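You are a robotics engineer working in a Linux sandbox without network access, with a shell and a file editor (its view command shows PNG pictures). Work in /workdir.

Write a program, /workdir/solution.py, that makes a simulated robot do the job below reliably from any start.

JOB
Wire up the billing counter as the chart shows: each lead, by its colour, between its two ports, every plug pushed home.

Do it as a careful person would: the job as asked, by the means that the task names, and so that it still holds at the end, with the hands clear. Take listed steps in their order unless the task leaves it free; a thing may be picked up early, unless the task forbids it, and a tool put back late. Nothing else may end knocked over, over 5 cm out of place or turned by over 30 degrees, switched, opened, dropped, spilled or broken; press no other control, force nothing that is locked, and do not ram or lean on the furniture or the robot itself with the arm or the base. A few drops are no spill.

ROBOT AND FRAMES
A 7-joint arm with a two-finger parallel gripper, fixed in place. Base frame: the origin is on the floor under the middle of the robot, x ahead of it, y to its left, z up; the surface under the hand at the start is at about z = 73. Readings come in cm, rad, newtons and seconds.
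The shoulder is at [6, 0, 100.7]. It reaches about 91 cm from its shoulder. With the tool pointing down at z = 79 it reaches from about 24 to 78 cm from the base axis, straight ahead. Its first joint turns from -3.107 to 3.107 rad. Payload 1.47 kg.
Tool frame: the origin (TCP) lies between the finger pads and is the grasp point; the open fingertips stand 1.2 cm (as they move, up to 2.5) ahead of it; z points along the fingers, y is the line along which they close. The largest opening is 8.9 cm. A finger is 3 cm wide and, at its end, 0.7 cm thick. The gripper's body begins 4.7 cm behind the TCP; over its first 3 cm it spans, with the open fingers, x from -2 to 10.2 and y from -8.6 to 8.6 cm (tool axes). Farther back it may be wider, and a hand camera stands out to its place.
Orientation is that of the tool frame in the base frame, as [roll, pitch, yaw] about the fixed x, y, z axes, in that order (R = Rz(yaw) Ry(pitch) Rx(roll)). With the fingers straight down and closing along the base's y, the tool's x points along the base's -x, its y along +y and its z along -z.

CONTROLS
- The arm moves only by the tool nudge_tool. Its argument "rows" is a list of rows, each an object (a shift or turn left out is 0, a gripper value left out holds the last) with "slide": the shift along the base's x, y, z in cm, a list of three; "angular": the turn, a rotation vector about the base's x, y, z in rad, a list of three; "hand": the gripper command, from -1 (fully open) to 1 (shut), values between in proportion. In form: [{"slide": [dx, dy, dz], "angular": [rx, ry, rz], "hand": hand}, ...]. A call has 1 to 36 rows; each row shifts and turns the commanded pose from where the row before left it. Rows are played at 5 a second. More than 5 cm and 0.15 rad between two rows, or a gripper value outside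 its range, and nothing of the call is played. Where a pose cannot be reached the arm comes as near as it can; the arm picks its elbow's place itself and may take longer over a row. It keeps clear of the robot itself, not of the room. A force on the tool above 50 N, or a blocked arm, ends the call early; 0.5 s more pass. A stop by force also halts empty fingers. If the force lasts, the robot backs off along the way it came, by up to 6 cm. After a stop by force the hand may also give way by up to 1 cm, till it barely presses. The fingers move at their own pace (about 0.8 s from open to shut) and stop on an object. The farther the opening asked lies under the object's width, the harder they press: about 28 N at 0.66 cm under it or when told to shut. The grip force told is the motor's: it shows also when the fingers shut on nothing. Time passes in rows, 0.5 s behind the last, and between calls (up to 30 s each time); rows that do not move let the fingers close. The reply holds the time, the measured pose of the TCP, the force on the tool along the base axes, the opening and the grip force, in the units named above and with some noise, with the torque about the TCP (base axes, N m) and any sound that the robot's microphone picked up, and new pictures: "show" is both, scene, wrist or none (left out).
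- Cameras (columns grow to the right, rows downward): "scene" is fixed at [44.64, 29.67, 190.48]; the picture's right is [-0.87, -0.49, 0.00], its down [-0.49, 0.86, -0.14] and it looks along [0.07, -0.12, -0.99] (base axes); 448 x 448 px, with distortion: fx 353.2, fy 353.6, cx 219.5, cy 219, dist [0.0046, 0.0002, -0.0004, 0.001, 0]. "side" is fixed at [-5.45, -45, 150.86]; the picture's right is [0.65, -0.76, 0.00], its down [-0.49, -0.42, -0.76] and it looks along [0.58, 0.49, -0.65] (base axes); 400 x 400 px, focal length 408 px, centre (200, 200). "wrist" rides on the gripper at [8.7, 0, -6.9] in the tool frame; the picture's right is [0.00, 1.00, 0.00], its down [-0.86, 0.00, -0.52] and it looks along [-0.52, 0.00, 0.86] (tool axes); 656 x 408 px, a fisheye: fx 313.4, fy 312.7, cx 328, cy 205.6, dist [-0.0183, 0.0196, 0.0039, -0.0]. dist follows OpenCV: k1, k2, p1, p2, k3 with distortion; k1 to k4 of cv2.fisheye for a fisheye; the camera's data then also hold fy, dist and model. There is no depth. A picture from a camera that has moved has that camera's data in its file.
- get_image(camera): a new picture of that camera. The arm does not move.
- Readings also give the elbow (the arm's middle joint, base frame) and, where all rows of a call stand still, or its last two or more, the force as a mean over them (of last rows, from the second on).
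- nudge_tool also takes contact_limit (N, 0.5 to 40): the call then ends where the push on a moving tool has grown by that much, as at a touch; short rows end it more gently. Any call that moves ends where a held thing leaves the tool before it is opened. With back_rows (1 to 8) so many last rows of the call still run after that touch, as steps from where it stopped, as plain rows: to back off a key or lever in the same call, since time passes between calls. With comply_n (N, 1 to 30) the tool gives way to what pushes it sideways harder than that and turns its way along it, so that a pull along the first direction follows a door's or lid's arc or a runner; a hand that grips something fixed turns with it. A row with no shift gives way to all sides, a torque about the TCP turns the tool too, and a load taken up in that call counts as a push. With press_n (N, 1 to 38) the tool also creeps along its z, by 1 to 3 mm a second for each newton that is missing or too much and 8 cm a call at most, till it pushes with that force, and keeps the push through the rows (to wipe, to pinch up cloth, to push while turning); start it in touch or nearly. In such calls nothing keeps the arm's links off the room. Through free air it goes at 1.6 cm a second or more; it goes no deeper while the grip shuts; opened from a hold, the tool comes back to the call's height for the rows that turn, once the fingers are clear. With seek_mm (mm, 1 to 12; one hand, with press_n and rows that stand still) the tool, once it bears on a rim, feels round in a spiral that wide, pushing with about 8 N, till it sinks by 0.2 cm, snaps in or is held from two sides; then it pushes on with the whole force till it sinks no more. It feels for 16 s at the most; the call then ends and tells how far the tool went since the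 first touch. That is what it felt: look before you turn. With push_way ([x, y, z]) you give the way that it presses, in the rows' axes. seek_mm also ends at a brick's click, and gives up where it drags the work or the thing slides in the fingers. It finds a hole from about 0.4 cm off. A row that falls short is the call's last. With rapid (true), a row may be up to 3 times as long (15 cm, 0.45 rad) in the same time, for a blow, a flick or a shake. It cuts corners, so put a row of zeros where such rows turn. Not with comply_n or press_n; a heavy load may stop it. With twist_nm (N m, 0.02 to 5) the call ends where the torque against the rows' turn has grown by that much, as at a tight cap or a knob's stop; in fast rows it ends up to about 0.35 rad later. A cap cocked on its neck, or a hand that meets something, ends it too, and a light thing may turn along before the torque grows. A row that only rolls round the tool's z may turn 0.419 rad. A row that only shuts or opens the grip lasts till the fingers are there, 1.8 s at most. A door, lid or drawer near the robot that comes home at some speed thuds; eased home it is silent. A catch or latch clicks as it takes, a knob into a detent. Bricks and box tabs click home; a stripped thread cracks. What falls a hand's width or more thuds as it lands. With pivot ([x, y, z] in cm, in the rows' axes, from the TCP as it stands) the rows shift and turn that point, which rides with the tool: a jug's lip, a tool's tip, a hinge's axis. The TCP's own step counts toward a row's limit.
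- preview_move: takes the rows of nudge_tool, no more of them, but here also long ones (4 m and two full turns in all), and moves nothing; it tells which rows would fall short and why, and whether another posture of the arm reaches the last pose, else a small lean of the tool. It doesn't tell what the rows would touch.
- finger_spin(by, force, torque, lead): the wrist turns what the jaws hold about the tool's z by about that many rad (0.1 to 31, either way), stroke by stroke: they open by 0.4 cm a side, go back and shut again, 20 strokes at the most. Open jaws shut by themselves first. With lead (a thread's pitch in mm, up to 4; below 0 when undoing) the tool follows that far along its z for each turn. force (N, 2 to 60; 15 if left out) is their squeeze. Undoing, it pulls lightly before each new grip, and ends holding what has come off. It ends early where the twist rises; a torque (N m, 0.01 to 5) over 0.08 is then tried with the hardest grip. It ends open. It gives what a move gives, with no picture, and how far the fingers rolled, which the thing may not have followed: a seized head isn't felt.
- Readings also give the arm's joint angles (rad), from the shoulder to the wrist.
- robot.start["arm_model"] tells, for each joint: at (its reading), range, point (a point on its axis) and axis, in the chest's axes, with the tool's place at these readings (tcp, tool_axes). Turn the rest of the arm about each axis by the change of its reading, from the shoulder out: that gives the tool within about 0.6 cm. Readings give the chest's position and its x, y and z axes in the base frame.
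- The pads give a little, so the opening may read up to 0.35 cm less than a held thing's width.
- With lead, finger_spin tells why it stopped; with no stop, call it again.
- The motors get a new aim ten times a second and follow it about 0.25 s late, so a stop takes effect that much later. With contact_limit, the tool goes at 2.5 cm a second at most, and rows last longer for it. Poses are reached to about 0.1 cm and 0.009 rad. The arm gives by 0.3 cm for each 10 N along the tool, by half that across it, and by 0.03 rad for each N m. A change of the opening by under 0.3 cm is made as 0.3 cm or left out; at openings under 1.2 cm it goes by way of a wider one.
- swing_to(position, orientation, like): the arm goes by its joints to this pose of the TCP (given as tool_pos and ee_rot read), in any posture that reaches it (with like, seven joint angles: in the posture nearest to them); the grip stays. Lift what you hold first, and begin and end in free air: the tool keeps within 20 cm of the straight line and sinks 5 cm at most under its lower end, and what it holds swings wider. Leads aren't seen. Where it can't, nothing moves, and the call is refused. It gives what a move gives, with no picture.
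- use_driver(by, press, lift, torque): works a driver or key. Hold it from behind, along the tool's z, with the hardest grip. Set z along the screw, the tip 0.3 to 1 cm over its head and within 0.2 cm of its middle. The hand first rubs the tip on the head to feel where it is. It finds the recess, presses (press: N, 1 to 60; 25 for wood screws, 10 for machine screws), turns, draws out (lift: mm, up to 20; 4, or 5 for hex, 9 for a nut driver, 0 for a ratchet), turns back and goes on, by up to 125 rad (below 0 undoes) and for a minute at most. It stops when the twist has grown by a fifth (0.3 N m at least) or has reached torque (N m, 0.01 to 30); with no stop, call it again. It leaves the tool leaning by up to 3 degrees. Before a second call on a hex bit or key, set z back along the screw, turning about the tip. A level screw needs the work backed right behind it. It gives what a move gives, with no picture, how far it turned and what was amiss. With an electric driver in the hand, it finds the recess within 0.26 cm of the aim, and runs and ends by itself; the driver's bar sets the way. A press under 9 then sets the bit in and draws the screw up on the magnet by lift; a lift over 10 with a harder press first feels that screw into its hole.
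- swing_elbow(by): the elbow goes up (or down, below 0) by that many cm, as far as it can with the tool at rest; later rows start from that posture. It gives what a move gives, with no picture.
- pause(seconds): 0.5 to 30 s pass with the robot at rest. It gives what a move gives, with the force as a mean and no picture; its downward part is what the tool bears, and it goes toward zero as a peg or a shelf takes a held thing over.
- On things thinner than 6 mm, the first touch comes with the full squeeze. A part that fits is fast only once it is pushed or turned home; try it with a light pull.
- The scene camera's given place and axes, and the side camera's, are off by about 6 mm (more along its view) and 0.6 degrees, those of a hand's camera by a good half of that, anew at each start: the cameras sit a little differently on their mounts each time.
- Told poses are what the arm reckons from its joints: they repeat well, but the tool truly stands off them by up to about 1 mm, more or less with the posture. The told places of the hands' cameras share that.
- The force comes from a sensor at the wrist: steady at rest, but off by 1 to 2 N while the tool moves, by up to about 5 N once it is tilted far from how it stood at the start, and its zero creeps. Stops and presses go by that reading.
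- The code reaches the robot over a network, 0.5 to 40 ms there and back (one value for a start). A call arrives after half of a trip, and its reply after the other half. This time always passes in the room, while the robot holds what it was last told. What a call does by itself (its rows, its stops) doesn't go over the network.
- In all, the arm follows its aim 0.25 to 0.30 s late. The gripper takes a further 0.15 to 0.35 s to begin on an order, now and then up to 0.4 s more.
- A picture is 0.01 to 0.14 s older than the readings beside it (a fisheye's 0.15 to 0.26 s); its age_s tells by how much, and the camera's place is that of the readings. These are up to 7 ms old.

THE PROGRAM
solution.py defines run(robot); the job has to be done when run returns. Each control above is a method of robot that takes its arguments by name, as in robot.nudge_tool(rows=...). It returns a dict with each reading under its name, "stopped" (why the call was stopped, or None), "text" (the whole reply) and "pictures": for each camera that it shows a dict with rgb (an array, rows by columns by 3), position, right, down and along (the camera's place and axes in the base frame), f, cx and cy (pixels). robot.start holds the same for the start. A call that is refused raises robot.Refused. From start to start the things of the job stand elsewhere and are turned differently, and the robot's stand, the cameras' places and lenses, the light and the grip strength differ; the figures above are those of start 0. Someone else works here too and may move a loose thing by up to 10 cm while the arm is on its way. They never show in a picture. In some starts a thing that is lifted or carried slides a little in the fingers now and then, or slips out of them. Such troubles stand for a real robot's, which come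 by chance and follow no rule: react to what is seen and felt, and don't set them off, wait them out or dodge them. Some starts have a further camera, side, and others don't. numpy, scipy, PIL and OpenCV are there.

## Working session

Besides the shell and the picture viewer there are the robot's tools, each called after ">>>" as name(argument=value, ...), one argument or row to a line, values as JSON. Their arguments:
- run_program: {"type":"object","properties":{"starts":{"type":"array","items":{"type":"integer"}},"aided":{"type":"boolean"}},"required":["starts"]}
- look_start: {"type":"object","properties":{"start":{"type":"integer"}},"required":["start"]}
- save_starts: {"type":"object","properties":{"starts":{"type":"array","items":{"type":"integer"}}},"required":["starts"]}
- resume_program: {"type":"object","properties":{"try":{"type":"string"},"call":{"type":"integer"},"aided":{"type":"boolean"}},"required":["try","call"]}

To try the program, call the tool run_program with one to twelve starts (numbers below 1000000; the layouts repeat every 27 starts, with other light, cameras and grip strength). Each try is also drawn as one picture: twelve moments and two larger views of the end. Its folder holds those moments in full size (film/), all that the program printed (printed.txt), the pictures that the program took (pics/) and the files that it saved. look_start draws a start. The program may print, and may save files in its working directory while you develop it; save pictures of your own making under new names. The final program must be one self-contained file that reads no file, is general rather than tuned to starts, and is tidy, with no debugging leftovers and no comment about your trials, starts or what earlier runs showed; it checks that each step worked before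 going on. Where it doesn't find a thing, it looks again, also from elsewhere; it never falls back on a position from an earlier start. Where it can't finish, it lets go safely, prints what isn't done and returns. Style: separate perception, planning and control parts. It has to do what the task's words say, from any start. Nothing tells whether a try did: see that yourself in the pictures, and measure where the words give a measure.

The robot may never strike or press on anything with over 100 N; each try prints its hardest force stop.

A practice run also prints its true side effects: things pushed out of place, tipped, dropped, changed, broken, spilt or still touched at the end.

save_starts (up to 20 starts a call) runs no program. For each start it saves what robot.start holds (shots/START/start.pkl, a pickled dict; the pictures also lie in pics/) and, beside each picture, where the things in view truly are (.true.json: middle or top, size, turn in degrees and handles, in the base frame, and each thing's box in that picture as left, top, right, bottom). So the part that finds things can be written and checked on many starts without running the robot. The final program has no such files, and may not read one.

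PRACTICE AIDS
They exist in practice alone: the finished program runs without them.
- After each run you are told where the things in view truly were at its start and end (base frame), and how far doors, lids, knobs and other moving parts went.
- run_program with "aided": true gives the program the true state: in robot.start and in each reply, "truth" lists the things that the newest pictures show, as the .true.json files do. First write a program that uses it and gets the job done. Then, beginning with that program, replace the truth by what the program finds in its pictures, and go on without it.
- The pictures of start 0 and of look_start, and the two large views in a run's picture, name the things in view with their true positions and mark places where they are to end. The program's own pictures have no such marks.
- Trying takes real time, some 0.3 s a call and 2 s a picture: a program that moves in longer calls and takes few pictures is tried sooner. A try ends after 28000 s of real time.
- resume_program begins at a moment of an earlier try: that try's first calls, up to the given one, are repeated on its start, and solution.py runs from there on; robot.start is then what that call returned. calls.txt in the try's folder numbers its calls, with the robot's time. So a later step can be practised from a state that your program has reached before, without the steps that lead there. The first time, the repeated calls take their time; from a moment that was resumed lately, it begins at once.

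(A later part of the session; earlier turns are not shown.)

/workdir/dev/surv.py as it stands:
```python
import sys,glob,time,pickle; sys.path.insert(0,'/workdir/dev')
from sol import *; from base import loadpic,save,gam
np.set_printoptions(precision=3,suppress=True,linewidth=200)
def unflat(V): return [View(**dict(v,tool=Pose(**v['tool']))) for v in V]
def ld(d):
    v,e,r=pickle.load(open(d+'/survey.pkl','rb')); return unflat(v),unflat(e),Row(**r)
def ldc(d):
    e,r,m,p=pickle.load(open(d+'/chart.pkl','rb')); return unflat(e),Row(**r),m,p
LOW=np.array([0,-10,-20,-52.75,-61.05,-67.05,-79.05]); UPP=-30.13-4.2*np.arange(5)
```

```bash
cd /workdir; cat src/4_control.py src/5_job.py
```

```text
# =============================================================================
# Control: moving, looking, gripping and pushing
# =============================================================================

MAX_ROWS = 36
SETTLING_ROWS = [{}] * 3


def hand_value(gap):
    return float(np.clip(1 - 2 * gap / FULL_GAP, -1, 1))


def tool_pose_of(reply):
    return Pose(np.array(reply["tool_pos"], float), Rotation.from_euler("xyz", reply["ee_rot"]).as_matrix())


def rows_for(start, path):
    steps = (before.gap_to(after) for before, after in zip([start] + path, path))
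    return [{"slide": shift.tolist(), "angular": rotation.tolist()} for shift, rotation in steps]


class Arm:
    """The robot's controls together with its latest readings."""

    def __init__(self, robot):
        self.robot, self.reply = robot, robot.start
        self.model = Kinematics(robot.start)
        self.mount = np.zeros(6)

    @property
    def pose(self):
        return tool_pose_of(self.reply)

    @property
    def gap(self):
        return self.reply["finger_gap"]

    @property
    def force(self):
        return np.array(self.reply["force"], float)

    @property
    def joints(self):
        return np.array(self.reply["joint angles"], float)

    @property
    def side(self):
        return 1 if self.joints[6] < 0 else -1

    @property
    def snapped(self):
        return "heard: snap" in self.reply["text"]

    def view(self):
        """The hand camera's picture that came with the latest reply."""
        return View.of(self.reply["pictures"]["wrist"], self.pose, self.gap).mounted(self.mount)

    def play(self, rows, **options):
        self.reply = self.robot.nudge_tool(rows=rows, **options)
        dbg("   play", len(rows), options, self.state())  # DBG

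    def state(self):  # DBG
        return f"t{self.reply['time_s']} p{self.pose.position} q{self.joints} F{self.force} g{self.gap} {(self.reply['stopped'] or '')[:70]} {self.reply['text'].split('chest axes')[1].split(chr(10))[1:] or ''}"  # DBG

    def go(self, *poses, step=4.5, gap=None, limit=None, look=False):
        """Move through poses.  False if something is in the way; Trouble if they are out of reach."""
        for way in (poses, poses[-1:]):
            rows = rows_for(self.pose, along(self.pose, way, step)) + SETTLING_ROWS * look
            if gap is not None:
                rows[0]["hand"] = hand_value(gap)
            for first in range(0, len(rows), MAX_ROWS):
                options = {"contact_limit": limit} if limit else {}
                if look and first + MAX_ROWS >= len(rows):
                    options["show"] = "wrist"
                self.play(rows[first:first + MAX_ROWS], **options)
                if self.reply["stopped"]:
                    return False
            shift, rotation = self.pose.gap_to(poses[-1])
            if np.linalg.norm(shift) < 0.5 and np.linalg.norm(rotation) < 0.05:
                return True
            if np.linalg.norm(shift) > 3.0:
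                break
        raise Trouble("a pose was out of the arm's reach")

    def look(self, *poses, gap=None):
        """The hand camera's view, at rest, from the last of the poses."""
        if not self.go(*poses or [self.pose], gap=gap, look=True):
            raise Trouble("the hand met something on its way to a viewpoint")
        return self.view()

    def swing(self, pose, side):
        """Go to a pose in free air by the joints, and end in the plain posture of a side."""
        pose = self.model.for_side(pose, side)
        like = self.model.posture(pose, side)
        if like is None:
            raise Trouble("a pose was out of the arm's reach")
        self.reply = self.robot.swing_to(position=pose.position.tolist(), like=like.tolist(),
                                         orientation=Rotation.from_matrix(pose.axes).as_euler("xyz").tolist())
        dbg("   swing", side, self.state())  # DBG
        if self.reply["stopped"]:
            raise Trouble("the arm met something while it swung round")

    def settle(self, pose):
        """Work off what is left between the tool and a pose nearby."""
        for _ in range(3):
            shift, rotation = self.pose.gap_to(pose)
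            if np.abs(shift).max() < 0.06 and np.linalg.norm(rotation) < 0.012:
                return
            self.play([{"slide": (0.6 * shift).tolist(), "angular": (0.6 * rotation).tolist()}, {}])

    def set_gap(self, gap):
        self.play([{"hand": hand_value(gap)}])

    def press(self, way, force, axes, tip):
        """Push a held tip along a way, giving way sideways but keeping the tool's axes.  True if it snaps."""
        rotation = self.pose.gap_to(Pose(self.pose.position, axes))[1]
        self.play([{"slide": (0.01 * way).tolist(), "angular": (rotation / 8).tolist()}] * 8, press_n=force,
                  push_way=way.tolist(), comply_n=2, pivot=(self.pose.axes @ tip).tolist())
        return self.snapped

    def seek(self, way, width):
        """Feel round for an opening with a light push.  True if the held tip has sunk into one."""
        self.play([{}] * 8, press_n=14, push_way=way.tolist(), seek_mm=width)
        return "it sank" in (self.reply["stopped"] or "")


# =============================================================================
# The job
# =============================================================================

PUSHES = (20.0, 26.0, 32.0, 38.0)

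MAX_TRIES = 6


class Job:
    """Surveys the counter, then takes each plug to its port and checks it."""

    def __init__(self, robot):
        self.robot, self.arm = robot, Arm(robot)
        self.row = self.planner = None
        self.leads = []

    # --- getting about ---------------------------------------------------------

    def lateral_of(self, point):
        return self.row.to_row(point)[1]

    def rise(self):
        """Leave the counter and the devices for the height at which the hand travels."""
        here = self.arm.pose
        hub = hub_pose(self.row, self.arm.model.shoulder, self.lateral_of(here.position))
        lift = np.clip(self.row.table_z + 15 - here.position[2], 0, 9)
        if not self.arm.go(here.shifted(UP * lift - 0.25 * lift * ahead(self.arm.model.bearing(here))),
                           self.arm.model.for_side(Pose(hub.position, here.axes), self.arm.side)):
            raise Trouble("the hand met something on its way up")

    def to_hub(self, lateral, side):
        self.rise()
        self.arm.swing(hub_pose(self.row, self.arm.model.shoulder, lateral), side)

    # --- the survey --------------------------------------------------------------

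    def locate_row(self):
        """Find the row of devices, if need be by turning to look elsewhere."""
        views = [self.arm.view(), View.of(self.robot.start["pictures"]["scene"])]
        shoulder = self.arm.model.shoulder
        for bearing in (0.4, -0.4, 1.0, -1.0, None):
            found = find_row(views, shoulder)
            if found:
                return found[0]
            if bearing is not None:
                self.arm.swing(Pose(shoulder + 32 * ahead(bearing) + 10 * UP, tool_axes(bearing, 0.0)), self.arm.side)
                views.append(self.arm.look())
        raise Trouble("the row of devices was not found")

    def walk_along(self, side, first, beyond):
        """Close views of the fronts, from near the arm's middle to past the last label on one side."""
        centre = self.lateral_of(self.arm.model.shoulder)
        self.to_hub(centre + 18 * side, side)
        views, outermost = [], first + 14
        for number in range(12):
            distance = first + 7 * number
            poses = (survey_pose(self.row, centre + side * distance, each, side) for each in (number, 3))
            pose = next(filter(self.arm.model.reaches, poses), None)
            if pose is None or distance > outermost + beyond:
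                break
            views.append(self.arm.look(pose, gap=FULL_GAP))
            labels = [side * (self.lateral_of(anchor) - centre) for _, anchor in find_labels(views[-1], self.row)]
            outermost = max([outermost] + labels)
        return views

    def look_at_chart(self, middle):
        for offset in (0, 8, -8, 16, -16):
            pose = chart_pose(self.row, middle + offset)
            self.to_hub(middle + offset, self.arm.side)
            chart = read_chart(self.arm.look(self.arm.model.for_side(pose, self.arm.side)), self.row)
            if chart:
                return chart
        raise Trouble("the chart could not be read")

    def survey(self):
        """Find the ports and give each its colour from the chart."""
        self.row, views = self.locate_row(), []
        for first, beyond in ((3.5, 9.0), (0.0, 16.0), (5.5, 23.0)):
            self.arm.mount = np.zeros(6)
            for side in (self.arm.side, -self.arm.side):
                views += self.walk_along(side, first, beyond)
            try:
                self.row, ports, self.arm.mount = survey_ports(views, self.row)
            except Trouble:
                continue
            laterals = [self.lateral_of(port.centre) for port in ports]
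            self.leads = match_chart(self.row, ports, self.look_at_chart((min(laterals) + max(laterals)) / 2))
            dbg("survey", round(self.row.heading, 3), round(self.row.distance, 2), self.arm.mount, len(views), len(ports), [s.kind.name[:3] for s in self.leads])  # DBG
            if self.leads:
                self.planner = Planner(self.arm.model, self.row, self.leads)
                return
        raise Trouble("the ports that were found do not match the chart")

    # --- finding and taking a plug -------------------------------------------------

    def loose_plugs(self, colours, lead):
        return find_plugs(colours, self.row, lead.colour, lead.kind, self.planner.seated_plugs())[:len(lead.empty)]

    def overview(self, lateral):
        """Look down on the counter and note where the loose plugs lie."""
        self.to_hub(lateral, 1 if lateral > self.lateral_of(self.arm.model.shoulder) else -1)
        colours = Colours(self.arm.look(gap=FULL_GAP))
        found = {lead: self.loose_plugs(colours, lead) for lead in self.leads if lead.empty}
        for lead, plugs in found.items():
            lead.remember(plugs)
        return colours, found

    def search(self, lead):
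        """Find a lead's loose plugs, and return the view from above that shows them."""
        start = np.mean([self.lateral_of(plug.pose.position) for plug in lead.loose]
                        or [socket.lateral for socket in lead.sockets]) + 3.0 * (lead.tries % 3 - 1)
        best = [], None
        for number, offset in enumerate((0, 7, -12, 18, -24, 30, -36)):
            colours, found = self.overview(start + offset)
            best = max(best, (found[lead], colours), key=lambda option: len(option[0]))
            if len(best[0]) == len(lead.empty) or (best[0] and number >= 2):
                lead.loose = best[0]
                return best[1]
        raise Trouble(f"no loose {lead.colour} plug was found")

    def plan_grasp(self, plug, socket, views):
        cord = max((trace_cord(colours, plug, self.row.table_z) for colours in reversed(views)), key=len)
        clutter = find_clutter(views, plug, cord, self.row.table_z)
        grasp = self.planner.choose_grasp(plug, socket, cord, clutter)
        dbg("  plug", self.row.to_row(plug.pose.position)[:2], round(wrap(plug.heading - self.row.heading), 2), round(plug.fit, 2), "cord", len(cord), "->", round(socket.lateral), grasp and f"{'direct' if grasp.direct else 'ASIDE'} cost {grasp.cost:.1f} at {plug.pose.local(grasp.spot.position)[0]:.1f} w{grasp.width} o{grasp.opening:.1f} side {grasp.side} tilt {math.acos(-grasp.tool.axes[2, 2]):.2f}", "k", keep("plug", views[-1].view, plug, grasp, clutter))  # DBG
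        return grasp

    def choose_move(self, lead, overview):
        """Which plug of a lead to take to which socket, and with what grasp."""
        options = [(grasp.cost + pairing_cost(lead, plug, socket, self.row), plug, socket, grasp)
                   for plug, socket in itertools.product(lead.loose, lead.empty)
                   for grasp in [self.plan_grasp(plug, socket, [overview])] if grasp]
        if not options:
            raise Trouble(f"no {lead.colour} plug can be reached")
        return min(options, key=lambda option: option[0])[1:]

    def hover(self, grasp):
        if grasp.side != self.arm.side:
            self.to_hub(self.lateral_of(grasp.tool.position), grasp.side)
        way = self.planner.way_to(self.arm.pose, grasp.tool.shifted(UP * HOVER), grasp.side)
        return Colours(self.arm.look(*way, gap=max(grasp.opening, 3.5)))

    def approach(self, plug, socket, grasp, overview):
        """Go over a plug, and correct its pose and the grasp by what close views show."""
        views = [overview]
        for _ in range(3):
            views.append(self.hover(grasp))
            seen = fit_lying(views[-1], plug, self.row.table_z)
            if seen.fit < 0.55 or np.linalg.norm(seen.pose.position - plug.pose.position) > 1.5:
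                if len(views) > 2 and not grasp.direct:
                    return plug, grasp
                raise Trouble(f"the {plug.colour} plug was not where it had been seen")
            plug, planned, grasp = seen, grasp, self.plan_grasp(seen, socket, views)
            if grasp is None:
                raise Trouble(f"the {plug.colour} plug can't be reached")
            shift, rotation = planned.tool.gap_to(grasp.tool)
            if grasp.side == self.arm.side and np.linalg.norm(shift) < 2.5 and np.linalg.norm(rotation) < 0.4:
                return plug, grasp
        self.hover(grasp)
        return plug, grasp

    def grip(self, grasp):
        """Lower the fingers round a plug or its cord and shut them."""
        self.arm.go(grasp.tool.shifted(UP * 3.0), gap=grasp.opening, limit=10)
        self.arm.go(grasp.tool, step=0.6, limit=6)
        short = self.arm.pose.position[2] - grasp.tool.position[2]
        if short > 0.45:
            raise Trouble("the fingers came down on something")
        self.arm.settle(grasp.tool.shifted(UP * (short + 0.08 if self.arm.reply["stopped"] else 0.0)))
        self.arm.set_gap(0.0)
        if abs(self.arm.gap - grasp.width) > (0.14 if grasp.direct else 0.7) or self.arm.gap < 0.12:
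            raise Trouble("the fingers did not close on the plug as planned")

    def carry(self, tools):
        """Take what the fingers hold through some poses of the tool."""
        width = self.arm.gap
        arrived = self.arm.go(*map(self.planner.within_reach, tools[:-1]), tools[-1], step=2.0, limit=9)
        if self.arm.gap < width - 0.25:
            raise Trouble("the plug slipped out of the fingers")
        if not arrived:
            raise Trouble("the lead caught on something")

    def lay_aside(self, plug, lead, grasp, overview):
        """Draw a plug that can't be used as it lies out to a better place."""
        tool = self.planner.free_spot(plug, lead, grasp, overview)
        if tool is None:
            raise Trouble("there was no room to put a plug down")
        dbg("  aside to", self.row.to_row(tool.then(grasp.tool.inverse()).then(plug.pose).position))  # DBG
        self.grip(grasp)
        drawn = grasp.tool.shifted(UP * 2.5 - 2.0 * ahead(self.row.heading))
        self.carry([grasp.tool.shifted(UP), drawn, drawn.shifted(UP * 2), tool.shifted(UP * 4.5 + ahead(self.row.heading))])
        keep("aside", self.arm.look())  # DBG
        self.arm.go(tool.shifted(UP * 0.2), step=0.8, limit=5)
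        self.arm.set_gap(grasp.opening)

    # --- plugging in -------------------------------------------------------------------

    def line_up(self, socket, held):
        """Look at the held plug and its port: the plug's pose in the tool frame, and the port's offset."""
        nose = [BODY_LENGTH / 2 + socket.home.kind.nose, 0, 0]
        view = self.arm.look(socket.plug_pose(socket.home.kind.nose + STANDOFF).then(held.inverse()))
        plug = fit_held(Colours(view), replace(socket.home, pose=self.arm.pose.then(held)))
        change = self.arm.pose.then(held).inverse().then(plug.pose)
        drop, pitch = change.place(nose)[2], math.asin(change.axes[2, 0])
        anchor, fit = locate_patch(view, self.row, socket.port.anchor, socket.port.patch, 0.5)
        dbg("  held", change.position[1:], f"drop {drop:.2f} pitch {pitch:.2f} fit {plug.fit:.2f} port", ((anchor - socket.port.anchor) @ self.row.axes)[1:], round(fit, 2), "k", keep("held", view, plug))  # DBG
        if plug.fit < 0.4 or abs(drop) > 0.9 or abs(pitch) > 0.4:
            raise Trouble("the plug sits badly between the fingers")
        if abs(drop) < 0.25 and abs(pitch) < 0.15:
            change = Pose(change.position * [0, 1, 0], np.eye(3))
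        return held.then(change), (anchor - socket.port.anchor if fit > 0.5 else np.zeros(3))

    def standing_out(self, socket, held):
        out = -socket.home.pose.local(self.arm.pose.place(held.position))
        dbg("  out", out, self.arm.force, "seek" if "sank" in str(self.arm.reply["stopped"]) else "", "SNAP" * self.arm.snapped)  # DBG
        return out[0]

    def push_in(self, socket, held, seek):
        """From just before the port, find its mouth and push harder and harder.  True if the plug snaps home."""
        nose, forward = socket.home.kind.nose, ahead(self.row.heading)
        press = partial(self.arm.press, forward, axes=socket.home.pose.then(held.inverse()).axes,
                        tip=held.place([BODY_LENGTH / 2 + nose, 0, 0]))
        home = press(10.0)
        entered = home or self.standing_out(socket, held) < nose - 0.25
        if not entered:
            sank = self.arm.seek(forward, seek)
            home = self.arm.snapped
            entered = self.standing_out(socket, held) < nose - 0.25 or sank
        home = home or (entered and any(press(force) for force in PUSHES))
        self.standing_out(socket, held)  # DBG
        press(1.0)
        return home

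    def insert(self, socket, held):
        """Bring the held plug's nose into its port and push it home."""
        nose = socket.home.kind.nose
        for seek in (4, 6, 8):
            held, offset = self.line_up(socket, held)
            if not self.planner.can_push(socket, held):
                break
            entry = socket.plug_pose(nose + 0.3).shifted(offset).then(held.inverse())
            self.arm.go(entry, step=1.0)
            self.arm.settle(entry)
            if self.push_in(socket, held, seek):
                return
            self.arm.go(self.arm.pose.shifted(-(nose + 0.5) * ahead(self.row.heading)), step=0.5)
        raise Trouble(f"a {socket.home.colour} plug did not go into its port")

    def inspect(self, socket):
        """Look at a port from close by: how far out its plug seems to stand, or None if it isn't there."""
        tool = self.planner.within_reach(inspection_pose(self.row, socket))
        out, fit = fit_seated(Colours(self.arm.look(self.arm.model.for_side(tool, self.arm.side))), socket.home)
        dbg("  seated", round(out, 2), round(fit, 2), "k", keep("seated", self.arm.view(), socket.home))  # DBG
        return out if fit > 0.5 and out < 1.0 else None

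    def connect(self, lead):
        """One try: take a loose plug and either plug it in or lay it ready for the next try."""
        overview = self.search(lead)
        plug, socket, grasp = self.choose_move(lead, overview)
        plug, grasp = self.approach(plug, socket, grasp, overview)
        if not grasp.direct:
            self.lay_aside(plug, lead, grasp, overview)
            return
        self.grip(grasp)
        held = centred(self.arm.pose.inverse().then(plug.pose))
        self.carry([pose.then(held.inverse()) for pose in self.planner.carrying_way(plug.pose, socket)])
        self.insert(socket, held)
        self.arm.set_gap(grasp.width + 1.0)
        self.arm.go(self.arm.pose.shifted(-2.5 * self.arm.pose.axes[:, 2]), step=1.0)
        out = self.inspect(socket)
        if out is not None:
            socket.seated, socket.seen_out, lead.tries = True, out, 0
            lead.loose = sorted(lead.loose, key=lambda each: -np.linalg.norm(each.pose.position - plug.pose.position))[:-1]

    def let_go(self):
        """Put down whatever the fingers hold, and open them."""
        if self.arm.reply["grasp_force"] > 5 and self.arm.gap > 0.12:
            into, left, height = self.row.to_row(self.arm.pose.position)
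            if height > 4.0:
                self.arm.go(Pose(self.row.to_base([min(into, -11.0), left, height]), self.arm.pose.axes), limit=8)
                self.arm.go(self.arm.pose.shifted(-UP * (height - 3.1)), step=1.0, limit=5)
            self.arm.set_gap(self.arm.gap + 1.2)

    def wire(self):
        laterals = [socket.lateral for socket in self.planner.sockets]
        for lateral in np.linspace(max(laterals), min(laterals), 5)[1:-1][::self.arm.side]:
            self.overview(lateral)
        while (lead := next_lead(self.leads, self.row)) and lead.tries < MAX_TRIES:
            lead.tries += 1
            dbg("socket", lead.colour, len(lead.empty), "try", lead.tries, self.arm.reply["time_s"])  # DBG
            try:
                self.connect(lead)
            except Trouble as trouble:
                dbg("TROUBLE", trouble)  # DBG
                self.let_go()


def run(robot):
    job = Job(robot)
    try:
        job.survey()
        job.wire()
        job.rise()
    except (Trouble, robot.Refused) as trouble:
        print(f"Stopped: {trouble}.")
    missing = [f"{len(lead.empty)} {lead.colour}" for lead in job.leads if lead.empty]
    print("Plugs that are not home: " + ", ".join(missing) if missing else "All plugs are home.")
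```

```bash
cd /workdir; cat src/2_perception.py
```

```text
# =============================================================================
# Perception: colours, the row of devices, its ports, the chart and the plugs
# =============================================================================

HUES = {"red": 359, "orange": 25, "yellow": 48, "green": 143, "blue": 222, "purple": 263}


def grey(view):
    return view.rgb.astype(np.float32).mean(2)


def blur(image, sigma):
    return cv2.GaussianBlur(image, (0, 0), sigma)


def open_pixels(view, margin=4):
    """1 where the picture shows the room, 0 on the fingers and outside the lens."""
    height, width = view.rgb.shape[:2]
    mask = np.zeros((height, width), np.uint8)
    mask[1:-1, 1:-1] = 1
    if view.fisheye:
        columns, rows = np.meshgrid(np.arange(width), np.arange(height))
        mask[np.hypot(columns - view.centre[0], rows - view.centre[1]) > 1.04 * view.focal[0]] = 0
    if view.tool:
        for low, high in finger_boxes(view.gap):
            pixels = view.project(view.tool.place(box_points(low, high, 1.0)))
            cv2.fillConvexPoly(mask, cv2.convexHull(np.round(pixels).astype(np.int32)), 0)
    return cv2.erode(mask, np.ones((2 * margin + 1,) * 2, np.uint8)).astype(np.float32)


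def balanced(view):
    """The picture divided by its white, which is taken from its grey parts."""
    image = view.rgb.astype(np.float32)
    pixels = blur(image, 1.5)[::4, ::4].reshape(-1, 3)
    top = pixels.max(1)
    plain = pixels[(top - pixels.min(1) < 0.25 * top) & (top > 30) & (top < 245)]
    bright = plain[plain.sum(1) >= np.median(plain.sum(1))]
    return image / np.median(bright, axis=0)


class Colours:
    """Which lead colour each pixel of a view shows, and how strongly."""

    def __init__(self, view):
        self.view = view
        self.image = balanced(view)
        hue, saturation, value = cv2.split(cv2.cvtColor(blur(self.image, 1.0), cv2.COLOR_RGB2HSV))
        apart = np.abs((hue[..., None] - np.float32(list(HUES.values())) + 180) % 360 - 180)
        vivid = (saturation > 0.28) & (saturation * value > 0.08) & (apart.min(2) < 24)
        self.index = np.where(vivid, apart.argmin(2), -1)
        self.chroma = np.ptp(blur(self.image, 0.6), axis=2)
        self.open = open_pixels(view)

    def mask(self, colour):
        return np.float32(self.index == list(HUES).index(colour))

    def others(self, colour):
        return np.float32(self.index >= 0) - self.mask(colour)

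    def cover(self, colour):
        """How much of each pixel the colour covers, from 0 to 1."""
        chroma = self.chroma * cv2.dilate(self.mask(colour), np.ones((3, 3))) * (1 - self.others(colour))
        full = np.maximum(blur(cv2.dilate(blur(chroma, 0.7), np.ones((5, 5))), 0.7), 0.1)
        return np.clip(2 * chroma / full - 0.5, 0, 1)


# --- the row of devices ------------------------------------------------------

def find_row(views, shoulder):
    """The line where the light counter meets the dark devices, and the middle of it."""
    step, reach = 0.5, 100.0
    corner = np.array([shoulder[0] - reach, shoulder[1] - reach, NOMINAL_TABLE_Z])
    grid = plane_grid(corner, ahead(0), leftward(0), (2 * reach, 2 * reach), step)
    edges = []
    for view in views:
        light = view.sample(blur(balanced(view).max(2), 0.7), grid)
        known = cv2.erode(view.sample(open_pixels(view), grid), np.ones((5, 5))) > 0.99
        level = blur(np.log(light + 0.05), 1.0)
        down, right = np.gradient(level)
        rows, columns = np.nonzero(known & (np.hypot(down, right) > 0.06))
        fall = -np.column_stack([right[rows, columns], down[rows, columns]])
        fall /= np.linalg.norm(fall, axis=1, keepdims=True)

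        def beside(distance):
            where = [rows + fall[:, 1] * distance / step, columns + fall[:, 0] * distance / step]
            return ndimage.map_coordinates(light, where, order=1)

        counter = np.min([beside(-d) for d in (1.5, 3.0)], axis=0)
        device = np.max([beside(d) for d in (1.5, 2.5, 3.5)], axis=0)
        keep = (counter > 0.55) & (device < 0.62 * counter)
        edges.append(np.column_stack([grid[rows, columns, :2], fall])[keep])
    edges = np.vstack(edges)
    best = None
    for heading in np.radians(np.arange(-120, 120, 1.0)):
        forward = ahead(heading)[:2]
        points = edges[edges[:, 2:] @ forward > 0.95, :2]
        depth = (points - shoulder[:2]) @ forward
        votes = np.convolve(np.histogram(depth, np.arange(38, 78, 0.5))[0], np.ones(4), "same")
        if best is None or votes.max() > best[0]:
            best = votes.max(), heading, points[np.abs(depth - 38 - 0.5 * votes.argmax()) < 1.5]
    votes, heading, points = best
    if votes < 100:
        return None
    middle = np.median(points @ leftward(heading)[:2])
    return Row(heading, float(np.median(points @ ahead(heading)[:2]))), float(middle)


# --- labels and ports ----------------------------------------------------------

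FACE_STEP = 0.04
LABEL_RISE = 2.1
PATCH_HALF = (2.0, 2.0)


@dataclass(frozen=True, eq=False)
class Port:
    """A port's centre, the look of it and its label, and how well each kind's outline fits it."""
    centre: np.ndarray
    patch: np.ndarray
    outlines: np.ndarray

    @property
    def anchor(self):
        return self.centre + UP * LABEL_RISE / 2


def face_grid(row, middle, half):
    """Points of an upright window on the devices' fronts, as seen from before them."""
    left = leftward(row.heading)
    return plane_grid(middle + half[0] * left + half[1] * UP, -left, -UP, 2 * np.array(half), FACE_STEP)


def face_detail(view, grid, margin=3):
    """The fine detail that a view shows in a window, and where the window is visible."""
    image, seen = view.sample(grey(view), grid), view.sample(open_pixels(view, margin), grid) > 0.99
    weight = seen.astype(np.float32)
    fine, coarse = (blur(image * weight, sigma) / (blur(weight, sigma) + 1e-6) for sigma in (1.2, 7.0))
    return (fine - coarse) / (coarse + 10) * weight, weight


def face_window(width, height):
    return round(width / FACE_STEP), round(height / FACE_STEP)


def find_labels(view, row):
    """Places near the camera where a word stands over a port: (clearness, point midway between them)."""
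    grid = face_grid(row, row.to_base([0, row.to_row(view.position)[1], 9.5]), (18.0, 6.5))
    detail, seen = face_detail(view, grid)
    down, right = np.gradient(cv2.blur(detail, face_window(0.04, 0.28)))
    strokes = np.minimum(*(cv2.blur(np.maximum(sign * right, 0), face_window(0.84, 0.76)) for sign in (1, -1)))
    word = cv2.blur(cv2.erode(strokes, np.ones(face_window(0.76, 0.04)[::-1])), face_window(1.48, 0.2))
    busy = cv2.blur(np.abs(right) + np.abs(down), face_window(2.2, 0.28))
    clearness = word / (np.roll(busy, -round(1.15 / FACE_STEP), 0) + 0.002)
    peaks = word >= cv2.dilate(word, np.ones(face_window(4.5, 5.0)[::-1]))
    whole = cv2.erode(seen, np.ones(face_window(2.0, 2.2)[::-1]), borderValue=0) > 0
    found = peaks & whole & (clearness > 0.55)
    return [(float(clear), anchor) for clear, anchor in zip(clearness[found], grid[found] - UP * LABEL_RISE / 2)
            if find_opening(face_detail(view, face_grid(row, anchor, PATCH_HALF))[0])[1].max() > 0.016]


def locate_patch(view, row, anchor, patch, reach):
    """Where on the face a view shows a patch that is expected at anchor, and how well it fits."""
    detail, seen = face_detail(view, face_grid(row, anchor, np.add(PATCH_HALF, reach)))

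    def sums(image, template):
        return cv2.matchTemplate(image, template, cv2.TM_CCORR)

    energy = sums(seen, patch ** 2)
    match = sums(detail, patch) / np.sqrt(np.maximum(energy * sums(detail ** 2, np.ones_like(patch)), 1e-6))
    match[energy < 0.25 * np.sum(patch ** 2)] = 0
    down, right = np.unravel_index(match.argmax(), match.shape)
    if not (0 < down < match.shape[0] - 1 and 0 < right < match.shape[1] - 1):
        return anchor, 0.0
    shift = (peak_at(match[down], right), peak_at(match[:, right], down))
    right_by, down_by = np.array(shift) * FACE_STEP - reach
    return anchor - right_by * leftward(row.heading) - down_by * UP, float(match.max())


def peak_at(values, index):
    """The place of a maximum between its neighbours."""
    before, top, after = values[index - 1:index + 2]
    return index + 0.5 * (before - after) / min(before - 2 * top + after, -1e-9)


def frontal(view, row, point):
    """How finely a view resolves the face at a point."""
    sight = point - view.position
    return max(sight @ ahead(row.heading), 0) ** 2 / (sight @ sight) ** 2


def fuse_patch(views, row, anchor):
    grid = face_grid(row, anchor, PATCH_HALF)
    weights = np.array([frontal(view, row, anchor) for view in views]) ** 2
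    total = count = 1e-9
    for view, weight in zip(views, weights / weights.max()):
        if weight > 0.05:
            detail, seen = face_detail(view, grid)
            total, count = total + weight * detail, count + weight * seen
    return np.float32(total / count)


def track(views, row, source, anchor, reach):
    """The pixels at which the views see the patch that one of them shows at anchor."""
    patch = face_detail(views[source], face_grid(row, anchor, PATCH_HALF))[0]
    pixels = {source: views[source].project(anchor)}
    for index, view in enumerate(views):
        if index != source and frontal(view, row, anchor) > 0.2 * frontal(views[source], row, anchor):
            point, fit = locate_patch(view, row, anchor, patch, reach)
            if fit > 0.72:
                pixels[index] = view.project(point)
    return pixels


def adjust(views, tracks, points, mount):
    """The points and the camera's mounting error that best explain the tracks."""
    seen = [[index for index, pixels in enumerate(tracks) if number in pixels] for number in range(len(views))]

    def misfit(values):
        places = values[6:].reshape(-1, 3)
        errors = [(view.mounted(values[:6]).project(places[some]) - [tracks[index][number] for index in some]).ravel()
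                  for number, (view, some) in enumerate(zip(views, seen)) if some]
        return np.concatenate(errors + [values[:3] / 0.4, values[3:6] / 0.01, 0.01 * (places - points).ravel()])

    values = least_squares(misfit, np.concatenate([mount, np.ravel(points)]), loss="soft_l1", f_scale=0.7,
                           x_scale="jac", max_nfev=30).x
    return values[6:].reshape(-1, 3), values[:6]


def fit_front(points, row):
    """The upright plane that holds most of the points, and which points those are."""
    best = np.zeros(len(points), bool)
    for first, second in itertools.combinations(points, 2):
        normal = leftward(heading_of(second - first))
        if abs(normal @ ahead(row.heading)) > 0.99:
            best = max(best, np.abs((points - first) @ normal) < 0.35, key=np.sum)
    if best.sum() < 4:
        raise Trouble("the fronts of the devices were not found")
    local = row.to_row(points[best])
    heading = row.heading - math.atan(np.polyfit(local[:, 1], local[:, 0], 1)[0])
    return replace(row, heading=heading, distance=float(np.mean(points[best] @ ahead(heading)))), best


def outline_sides(kind):
    """Filters for the four sides of a port's outline, each with the axis across it."""
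    half = np.array(kind.opening) / 2 / FACE_STEP
    x, y = np.meshgrid(np.arange(-26, 27), np.arange(-26, 27))
    for axis, across, lengthwise in ((0, x, y), (1, y, x)):
        for sign in (1, -1):
            if kind.round:
                side = np.exp(-(np.hypot(x, y) - half[0]) ** 2 / 8) * (sign * across > np.abs(lengthwise))
            else:
                side = np.exp(-(sign * across - half[axis]) ** 2 / 8) * (np.abs(lengthwise) < half[1 - axis])
            yield axis, np.float32(side / side.sum())


def find_opening(patch):
    """The middle of the port in a patch, as (right, down), and how clearly each kind's outline shows."""
    slopes = [np.abs(slope) for slope in np.gradient(patch)[::-1]]
    scores = np.array([np.prod([cv2.filter2D(slopes[axis], -1, side).clip(0) for axis, side in outline_sides(kind)], 0)
                       for kind in KINDS]) ** 0.25
    right, down = np.round((np.array(PATCH_HALF) + [0, LABEL_RISE / 2]) / FACE_STEP).astype(int)
    window = scores[:, down - 12:down + 13, right - 22:right + 23]
    best, y, x = np.add(np.unravel_index(window.argmax(), window.shape), [0, down - 12, right - 22])
    middle = np.array([peak_at(scores[best, y], x), peak_at(scores[best, :, x], y)]) * FACE_STEP - PATCH_HALF
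    return middle, scores[:, y, x]


def survey_ports(raw_views, row):
    """From views along the row: its plane, its ports, and the mounting error of the hand's camera."""
    mount = np.zeros(6)
    seeds = [(clearness * frontal(view, row, anchor), index, anchor) for index, view in enumerate(raw_views)
             for clearness, anchor in find_labels(view, row)]
    chosen = []
    for _, source, anchor in sorted(seeds, key=lambda seed: -seed[0]):
        if all(np.linalg.norm(anchor - other) > 2.8 for _, other in chosen):
            chosen.append((source, anchor))
    sources, points = np.array([source for source, _ in chosen]), np.array([anchor for _, anchor in chosen])
    for reach in (1.6, 0.6):
        views = [view.mounted(mount) for view in raw_views]
        tracks = [track(views, row, source, anchor, reach) for source, anchor in zip(sources, points)]
        kept = [index for index, pixels in enumerate(tracks) if len(pixels) >= 2]
        if len(kept) < 4:
            raise Trouble("too few port labels were seen")
        points, mount = adjust(raw_views, [tracks[index] for index in kept], points[kept], mount)
        row, on_front = fit_front(points, row)
        sources, points = sources[kept][on_front], points[on_front]
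    views, ports = [view.mounted(mount) for view in raw_views], []
    for anchor in row.to_base(row.to_row(points) * [0, 1, 1]):
        offset, outlines = find_opening(fuse_patch(views, row, anchor))
        centre = anchor - offset[0] * leftward(row.heading) - offset[1] * UP
        if outlines.max() > 0.02 and all(np.linalg.norm(centre - port.centre) > 3.3 for port in ports):
            ports.append(Port(centre, fuse_patch(views, row, centre + UP * LABEL_RISE / 2), outlines))
    return row, ports, mount


# --- the chart -------------------------------------------------------------------

CHART_STEP = 0.1


def read_chart(view, row):
    """The colours of the chart's sockets, as (upper tier, lower tier) from left to right, or None."""
    corner = row.to_base([20.0, row.to_row(view.position)[1] + 36.0, 50.0])
    grid = plane_grid(corner, -leftward(row.heading), -UP, (72.0, 30.0), CHART_STEP)
    colours = Colours(view)
    paper = cv2.blur(view.sample(np.float32(colours.image.min(2) > 0.45), grid), (41, 41)) > 0.3
    sockets = []
    for colour in HUES:
        strength = colours.chroma * colours.mask(colour) * colours.open
        bulk = cv2.blur(view.sample(strength, grid), (17, 11)) * paper
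        least, ends = max(0.05, 0.6 * bulk.max()), []
        while len(ends) < 2 and bulk.max() > least:
            down, right = np.unravel_index(bulk.argmax(), bulk.shape)
            ends.append((right, down, colour))
            cv2.circle(bulk, (int(right), int(down)), 25, 0, -1)
        if len(ends) == 1:
            return None
        sockets += ends
    if not sockets:
        return None
    heights = np.array([down for _, down, _ in sockets]) * CHART_STEP
    upper, lower = heights < heights.min() + 1.2, heights > heights.max() - 1.2
    if np.any(upper == lower):
        return None
    return tuple([colour for _, _, colour in sorted(itertools.compress(sockets, tier))] for tier in (upper, lower))


# --- plugs -------------------------------------------------------------------------

EDGE_RADIUS = 0.16
CLUTTER_STEP = 0.22


@dataclass(frozen=True, eq=False)
class Plug:
    """A plug; its pose lies in the middle of its body, with x towards the nose."""
    colour: str
    kind: Kind
    pose: Pose
    fit: float = 1.0

    @property
    def heading(self):
        return heading_of(self.pose.axes[:, 0])

    def corners(self, margin=0.0):
        half = np.array([BODY_LENGTH, self.kind.width, self.kind.height]) / 2 + margin
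        return self.pose.place(half * np.array(list(itertools.product((-1, 1), repeat=3))))


def segment_distance(points, start, end):
    """How far 2-D points are from a segment, and how far along it they lie (0 to 1)."""
    run, offset = end - start, points - start
    part = np.clip(offset @ run / (run @ run + 1e-12), 0, 1)
    return np.hypot(offset[:, 0] - part * run[0], offset[:, 1] - part * run[1]), part


class Window:
    """The part of a view around a plug, flattened, to compare the plug's colour with its model."""

    def __init__(self, colours, plug, gripped=False):
        view, sight = colours.view, plug.pose.position - colours.view.position
        distance = np.linalg.norm(sight)
        side = np.cross(sight, view.axes[:, 1])
        axes = np.column_stack([side, np.cross(sight, side), sight])
        self.camera = Pose(view.position, axes / np.linalg.norm(axes, axis=0))
        self.step = max(1 / view.focal[0], 0.06 / distance)
        offsets = np.arange(-3.6 / distance, 3.6 / distance, self.step)
        flat = np.stack(np.meshgrid(offsets, offsets), -1)
        rays = self.camera.place(np.dstack([flat, np.ones(flat.shape[:2])]))
        usable = 1 - cv2.dilate(colours.others(plug.colour), np.ones((3, 3)))
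        keep = view.sample(usable if gripped else usable * colours.open, rays) > 0.9
        keep &= np.linalg.norm(flat, axis=2) < 3.6 / distance
        self.points = flat[keep].astype(np.float32)
        self.cover = view.sample(colours.cover(plug.colour), rays)[keep]
        self.body_pixels = 4.0 / (distance * self.step) ** 2

    def distance_to(self, plug):
        """How many pixels each point lies outside the outline of the plug's body, boot and first bit of cord."""
        tail = plug.pose.place([[-BODY_LENGTH / 2 - back, 0, 0] for back in (0.0, BOOT_LENGTH - 0.2, BOOT_LENGTH + 0.8)])
        local = self.camera.local(np.vstack([plug.corners(-EDGE_RADIUS), tail]))
        flat, depth = np.float32(local[:, :2] / local[:, 2:]), local[:, 2]
        hull = cv2.convexHull(flat[:8])[:, 0]
        edges = list(zip(hull, np.roll(hull, -1, 0)))
        inside = np.all([(self.points - a) @ np.float32([a[1] - b[1], b[0] - a[0]]) > 0 for a, b in edges], 0)
        body = np.min([segment_distance(self.points, a, b)[0] for a, b in edges], 0) * ~inside
        boot, part = segment_distance(self.points, flat[8], flat[9])
        cord = segment_distance(self.points, flat[9], flat[10])[0]
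        return np.minimum.reduce([body - EDGE_RADIUS / depth[:8].mean(), boot - (0.42 - 0.12 * part) / depth[8],
                                  cord - CORD_RADIUS / depth[9]]) / self.step

    def misfit(self, plug):
        return np.clip(0.5 - self.distance_to(plug) / 2, 0, 1) - self.cover

    def cost(self, plug):
        return float(np.sum(self.misfit(plug) ** 2)) / self.body_pixels

    def agreement(self, plug):
        """1 if the colour fills the plug's outline and nothing around it."""
        distance = self.distance_to(plug)
        near = distance < 0.25 * math.sqrt(self.body_pixels)
        model = np.clip(0.5 - distance / 2, 0, 1)
        return float(1 - np.abs(model - self.cover)[near].sum() / max(model.sum(), self.body_pixels))


def fit_plug(windows, plug, freedom):
    """The pose near a plug's that best matches the windows.

    freedom tells how far the plug may be expected to be shifted along, and turned about, its own axes.
    """
    freedom = np.array(freedom, float)
    free = freedom > 0

    def moved(values):
        change = np.zeros(6)
        change[free] = values * freedom[free]
        return replace(plug, pose=plug.pose.then(Pose(change[:3], turn(change[3:]))))

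    def misfit(values):
        return np.concatenate([window.misfit(moved(values - 1)) for window in windows] + [0.7 * (values - 1)])

    best = moved(least_squares(misfit, np.ones(free.sum()), diff_step=0.01, loss="soft_l1", f_scale=0.4,
                               max_nfev=15, ftol=1e-4, xtol=1e-3).x - 1)
    return replace(best, fit=float(np.mean([window.agreement(best) for window in windows])))


def lying(colour, kind, point, heading, table_z, on_side=False):
    height = table_z + (kind.width if on_side else kind.height) / 2
    return Plug(colour, kind, Pose(np.array([point[0], point[1], height]), level_axes(heading, 0, on_side * math.pi / 2)))


def outline_pixels(view, plug, margin):
    mask = np.zeros(view.rgb.shape[:2], np.float32)
    return cv2.fillConvexPoly(mask, cv2.convexHull(np.round(view.project(plug.corners(margin))).astype(np.int32)), 1)


def trace_cord(colours, plug, table_z, length=13.0):
    """Level poses along the cord that leaves a lying plug, with x towards the plug."""
    cover, step = colours.cover(plug.colour) + 0.3 * colours.others(plug.colour), 0.5
    point, heading = plug.pose.place([-BODY_LENGTH / 2 - BOOT_LENGTH, 0, 0]), plug.heading
    poses = []
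    while len(poses) * step < length:
        point[2] = max(point[2] - 0.04, table_z + CORD_RADIUS)
        headings = heading + np.linspace(-0.4, 0.4, 17)
        rays = point - np.array([ahead(each) for each in headings])[:, None] * np.linspace(0.3, 1.8, 9)[:, None]
        support = blur(colours.view.sample(cover, rays).mean(1), 1.5).ravel()
        if support.max() < 0.35:
            break
        heading = headings[support.argmax()]
        point = point - step * ahead(heading)
        poses.append(Pose(point.copy(), level_axes(heading)))
    return poses


def fit_lying(colours, guess, table_z):
    """The plug that lies near a guess, either way round."""
    window = Window(colours, guess)
    fits = [fit_plug([window], lying(guess.colour, guess.kind, guess.pose.position, guess.heading + flip, table_z),
                     (1, 1, 0, 0, 0, 0.5)) for flip in (0, math.pi)]
    return min(fits, key=lambda plug: window.cost(plug) - 0.05 * len(trace_cord(colours, plug, table_z, 3.0)))


def find_plugs(colours, row, colour, kind, seated):
    """The loose plugs of one colour that a view shows on the counter, best first."""
    view, step = colours.view, 0.1
    corner = row.to_base([0.5, row.to_row(view.position)[1] + 45.0, 0.8])
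    grid = plane_grid(corner, -leftward(row.heading), -ahead(row.heading), (90.0, 45.0), step)
    cover = colours.cover(colour) * colours.open
    uncovered = 1 - 0.7 * blur(view.sample(colours.others(colour), grid), 0.55 / step)
    for plug in seated:
        cover *= 1 - outline_pixels(view, plug, 0.3)
    plugs = []
    for _ in range(4):
        bulk = blur(view.sample(cover, grid), 0.55 / step) / uncovered
        if bulk.max() < 0.55:
            break
        point = grid[np.unravel_index(bulk.argmax(), bulk.shape)]
        guesses = [lying(colour, kind, point, heading, row.table_z) for heading in np.arange(16) * math.pi / 8]
        guess = min(guesses, key=Window(colours, guesses[0]).cost)
        plug = fit_lying(colours, guess, row.table_z)
        cover *= (1 - outline_pixels(view, plug, 0.3)) * (1 - outline_pixels(view, guess, -0.2))
        if plug.fit > 0.6 and all(np.linalg.norm(plug.pose.position - other.pose.position) > 1.3 for other in plugs):
            plugs.append(plug)
    return sorted(plugs, key=lambda plug: -plug.fit)


def find_clutter(views, plug, cord, table_z):
    """Points over the counter near a plug that other plugs and cords take up.

    A point is taken if all the views that see it show the same colour there.  Where only one view
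    sees it, its height can't be told, and what shows is taken to lie on the counter.
    """
    points = box_points([-16, -9, 0.2], [6, 9, 8.0], CLUTTER_STEP)
    points = Pose(np.array([*plug.pose.position[:2], table_z]), level_axes(plug.heading)).place(points)
    own, bits = list(HUES).index(plug.colour), np.full(len(points), 255, np.uint8)
    witnesses = np.zeros(len(points), int)
    for colours in views:
        view, image = colours.view, np.zeros(colours.index.shape, np.uint8)
        itself = outline_pixels(view, plug, 0.25)
        for spot in [plug.pose.shifted(-2.0 * plug.pose.axes[:, 0])] + cord:
            radius = 0.55 * view.focal[0] / np.linalg.norm(spot.position - view.position)
            cv2.circle(itself, np.round(view.project(spot.position)).astype(int).tolist(), round(radius), 1, -1)
        for index, colour in enumerate(HUES):
            image |= np.uint8(colours.mask(colour) * (1 - itself * (index == own))) << index
        columns, rows = np.clip(np.round(view.project(points)).astype(int), 0, np.array(image.shape[::-1]) - 1).T
        seen = colours.open[rows, columns] > 0
        bits, witnesses = np.where(seen, bits & image[rows, columns], bits), witnesses + seen
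        points, bits, witnesses = points[bits > 0], bits[bits > 0], witnesses[bits > 0]
    return points[(witnesses > 1) | ((witnesses == 1) & (points[:, 2] < table_z + 0.7))]


def bare_share(colours, points):
    """The part of some points on the counter that a view shows to be bare; those it can't see count half."""
    return float(colours.view.sample(np.where(colours.open > 0, colours.index < 0, 0.5).astype(np.float32), points[None]).mean())


def fit_held(colours, plug):
    """Where a plug sits between the fingers, in which it may have slid down or pitched."""
    return fit_plug([Window(colours, plug, gripped=True)], plug, (0, 0.1, 0.3, 0, 0.05, 0))


def fit_seated(colours, plug):
    """How far out of its port a plug seems to stand, and how well the view agrees that it is there."""
    found = fit_plug([Window(colours, plug)], plug, (0.5, 0.1, 0, 0, 0, 0.05))
    return -plug.pose.local(found.pose.position)[0], found.fit
```

```bash
cd /workdir; python3 dev/sm.py 018; ls runs | tail -5; ls runs/018*; cat dev/lg.sh; cat dev/kv.py; cat dev/sm.py
```

```text
0 S14/12 pu.27+ pu.20+ ye%!(into its port) ye.20+ ye.21+ bl.25+ bl%32+ gr.25+ gr.26+ re!(caught on something) re.17+ re.19+ or~ or.18+ or!(it swung round) or!(it swung round) or~ or~ or~ or~
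1 S13/12 pu.22+ pu.26+ bl.21+ bl.13+ ye~ ye~ ye.31+ ye~!(caught on something) ye~!(caught on something) ye!(its way up) gr%26+ gr.19+ or.27+ or.26+ re~ re.21+ re%26+ ye.19+
4 S14/12 gr!(caught on something) gr
017_start2
017_start4
018_start0
018_start1
018_start4
runs/018_start0:
calls.txt
film
film.png
k001_plug.pkl
k002_plug.pkl
k003_plug.pkl
k004_plug.pkl
k005_plug.pkl
k006_held.pkl
k007_seated.pkl
k008_plug.pkl
k009_plug.pkl
k010_held.pkl
k011_seated.pkl
k012_plug.pkl
k013_plug.pkl
k014_plug.pkl
k015_plug.pkl
k016_plug.pkl
k017_held.pkl
k018_plug.pkl
k019_plug.pkl
k020_plug.pkl
k021_plug.pkl
k022_plug.pkl
k023_held.pkl
k024_seated.pkl
k025_plug.pkl
k026_plug.pkl
k027_held.pkl
k028_seated.pkl
k029_plug.pkl
k030_plug.pkl
k031_plug.pkl
k032_plug.pkl
k033_plug.pkl
k034_held.pkl
k035_seated.pkl
k036_plug.pkl
k037_plug.pkl
k038_plug.pkl
k039_held.pkl
k040_seated.pkl
k041_plug.pkl
k042_plug.pkl
k043_plug.pkl
k044_plug.pkl
k045_plug.pkl
k046_held.pkl
k047_seated.pkl
k048_plug.pkl
k049_plug.pkl
k050_held.pkl
k051_seated.pkl
k052_plug.pkl
k053_plug.pkl
k054_plug.pkl
k055_plug.pkl
k056_plug.pkl
k057_plug.pkl
k058_plug.pkl
k059_plug.pkl
k060_plug.pkl
k061_plug.pkl
k062_held.pkl
k063_seated.pkl
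k064_plug.pkl
k065_plug.pkl
k066_held.pkl
k067_seated.pkl
k068_plug.pkl
k069_plug.pkl
k070_plug.pkl
k071_plug.pkl
k072_plug.pkl
k073_aside.pkl
k074_plug.pkl
k075_plug.pkl
k076_plug.pkl
k077_plug.pkl
k078_plug.pkl
k079_held.pkl
k080_seated.pkl
k081_plug.pkl
k082_plug.pkl
k083_aside.pkl
k084_plug.pkl
k085_plug.pkl
k086_aside.pkl
k087_plug.pkl
k088_plug.pkl
k089_aside.pkl
k090_plug.pkl
k091_plug.pkl
k092_aside.pkl
log.txt
pics
printed.txt
solution.py

runs/018_start1:
calls.txt
film
film.png
k001_plug.pkl
k002_plug.pkl
k003_plug.pkl
k004_plug.pkl
k005_plug.pkl
k006_held.pkl
k007_seated.pkl
k008_plug.pkl
k009_plug.pkl
k010_held.pkl
k011_seated.pkl
k012_plug.pkl
k013_plug.pkl
k014_plug.pkl
k015_plug.pkl
k016_plug.pkl
k017_held.pkl
k018_seated.pkl
k019_plug.pkl
k020_plug.pkl
k021_held.pkl
k022_seated.pkl
k023_plug.pkl
k024_plug.pkl
k025_plug.pkl
k026_plug.pkl
k027_plug.pkl
k028_aside.pkl
k029_plug.pkl
k030_plug.pkl
k031_plug.pkl
k032_plug.pkl
k033_plug.pkl
k034_aside.pkl
k035_plug.pkl
k036_plug.pkl
k037_plug.pkl
k038_plug.pkl
k039_plug.pkl
k040_held.pkl
k041_seated.pkl
k042_plug.pkl
k043_plug.pkl
k044_plug.pkl
k045_plug.pkl
k046_plug.pkl
k047_plug.pkl
k048_plug.pkl
k049_plug.pkl
k050_plug.pkl
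k051_plug.pkl
k052_plug.pkl
k053_plug.pkl
k054_held.pkl
k055_seated.pkl
k056_plug.pkl
k057_plug.pkl
k058_held.pkl
k059_seated.pkl
k060_plug.pkl
k061_plug.pkl
k062_plug.pkl
k063_plug.pkl
k064_plug.pkl
k065_held.pkl
k066_seated.pkl
k067_plug.pkl
k068_plug.pkl
k069_held.pkl
k070_seated.pkl
k071_plug.pkl
k072_plug.pkl
k073_plug.pkl
k074_plug.pkl
k075_plug.pkl
k076_plug.pkl
k077_aside.pkl
k078_plug.pkl
k079_plug.pkl
k080_plug.pkl
k081_plug.pkl
k082_plug.pkl
k083_held.pkl
k084_seated.pkl
k085_plug.pkl
k086_plug.pkl
k087_held.pkl
k088_seated.pkl
k089_plug.pkl
k090_plug.pkl
k091_held.pkl
k092_seated.pkl
log.txt
pics
printed.txt
solution.py

runs/018_start4:
calls.txt
film
film.png
k001_plug.pkl
k002_plug.pkl
k003_plug.pkl
k004_plug.pkl
k005_plug.pkl
log.txt
pics
printed.txt
solution.py
#!/bin/bash
# lg.sh run pattern [n] : log of socket blocks matching pattern
awk -v pat="$2" '/^socket/{on=($0~pat)} on' /workdir/runs/$1/log.txt | sed "s/'push_way': \[[^]]*\]//; s/'pivot': \[[^]]*\]//; s/np.True_/True/; s/np.False_/False/; s/000000000000[0-9]*//g; s/'contact_limit'/lim/; s/'show': 'wrist'/show/; s/stopped in row/@/; s/the force on the tool changed by as much.*/TOUCH/" | cut -c1-${3:-170}
from surv import *
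from t_plug import draw
# kv.py cols scale run:k ...   shows kept views
cols,sc=int(sys.argv[1]),float(sys.argv[2]); ims=[]
for a in sys.argv[3:]:
    run,ks=a.split(':')
    for k in ks.split(','):
        if k.startswith('p'):
            f=glob.glob(f'/workdir/runs/{run}/pics/{int(k[1:]):03d}_*.png')[0]; im=gam(cv2.imread(f)[...,::-1]); im=cv2.resize(im,(int(656*sc),int(408*sc)),interpolation=cv2.INTER_CUBIC)
        else:
            f=glob.glob(f'/workdir/runs/{run}/k{int(k):03d}_*.pkl')[0]; o=kept(f); v=o[0]
            im=cv2.resize(gam(v.rgb),(int(656*sc),int(408*sc)),interpolation=cv2.INTER_CUBIC)
            for p in o[1:]:
                if isinstance(p,Plug): draw(im,v,p,sc)
                if isinstance(p,Grasp):
                    for lo,hi in finger_boxes(p.opening)[:2]:
                        q=v.project(p.tool.place([[lo[0],lo[1],hi[2]],[hi[0],lo[1],hi[2]],[hi[0],hi[1],hi[2]],[lo[0],hi[1],hi[2]]]))*sc
                        cv2.polylines(im,[np.int32(q)],True,(0,255,255) if p.direct else (255,0,255),1,cv2.LINE_AA)
        im=np.ascontiguousarray(im[::-1,::-1]); cv2.putText(im,f'{run} {k}',(5,15),0,0.5,(255,255,0),1); ims.append(im)
while len(ims)%cols: ims.append(ims[0]*0)
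save('s.png',np.vstack([np.hstack(ims[i:i+cols]) for i in range(0,len(ims),cols)]))
import sys,glob,re
# one line per start: sequence of tries
for d in sorted(glob.glob(f'/workdir/runs/{sys.argv[1]}_start*'),key=lambda d:int(d.split('start')[1])):
    try: L=open(d+'/log.txt').read().split('\n')
    except: print(d,'no log'); continue
    out=[]
    for l in L:
        if l.startswith('survey'): out.append('S'+l.split(']')[1].split('[')[0].strip().replace(' ','/'))
        if l.startswith('socket'): out.append(' '+l.split()[1][:2])
        if l.startswith('  aside'): out.append('~')
        if l.startswith('  held'): out.append('.' if abs(float(l.split('drop')[1].split()[0]))<.25 else '%')
        if l.startswith('  out') and 'seek' in l: out.append('s')
        if l.startswith('  out') and 'SNAP' in l: out.append(str(round(sum(float(x)**2 for x in l.split('[')[2].split(']')[0].split())**.5)))
        if l.startswith('  seated'): out.append('+')
        if l.startswith('NOTE'): out.append('{'+l[5:]+'}')
        if l.startswith('TROUBLE'): out.append('!('+' '.join(l.split()[-3:])+')')
    print(d.split('start')[1],''.join(out))
```

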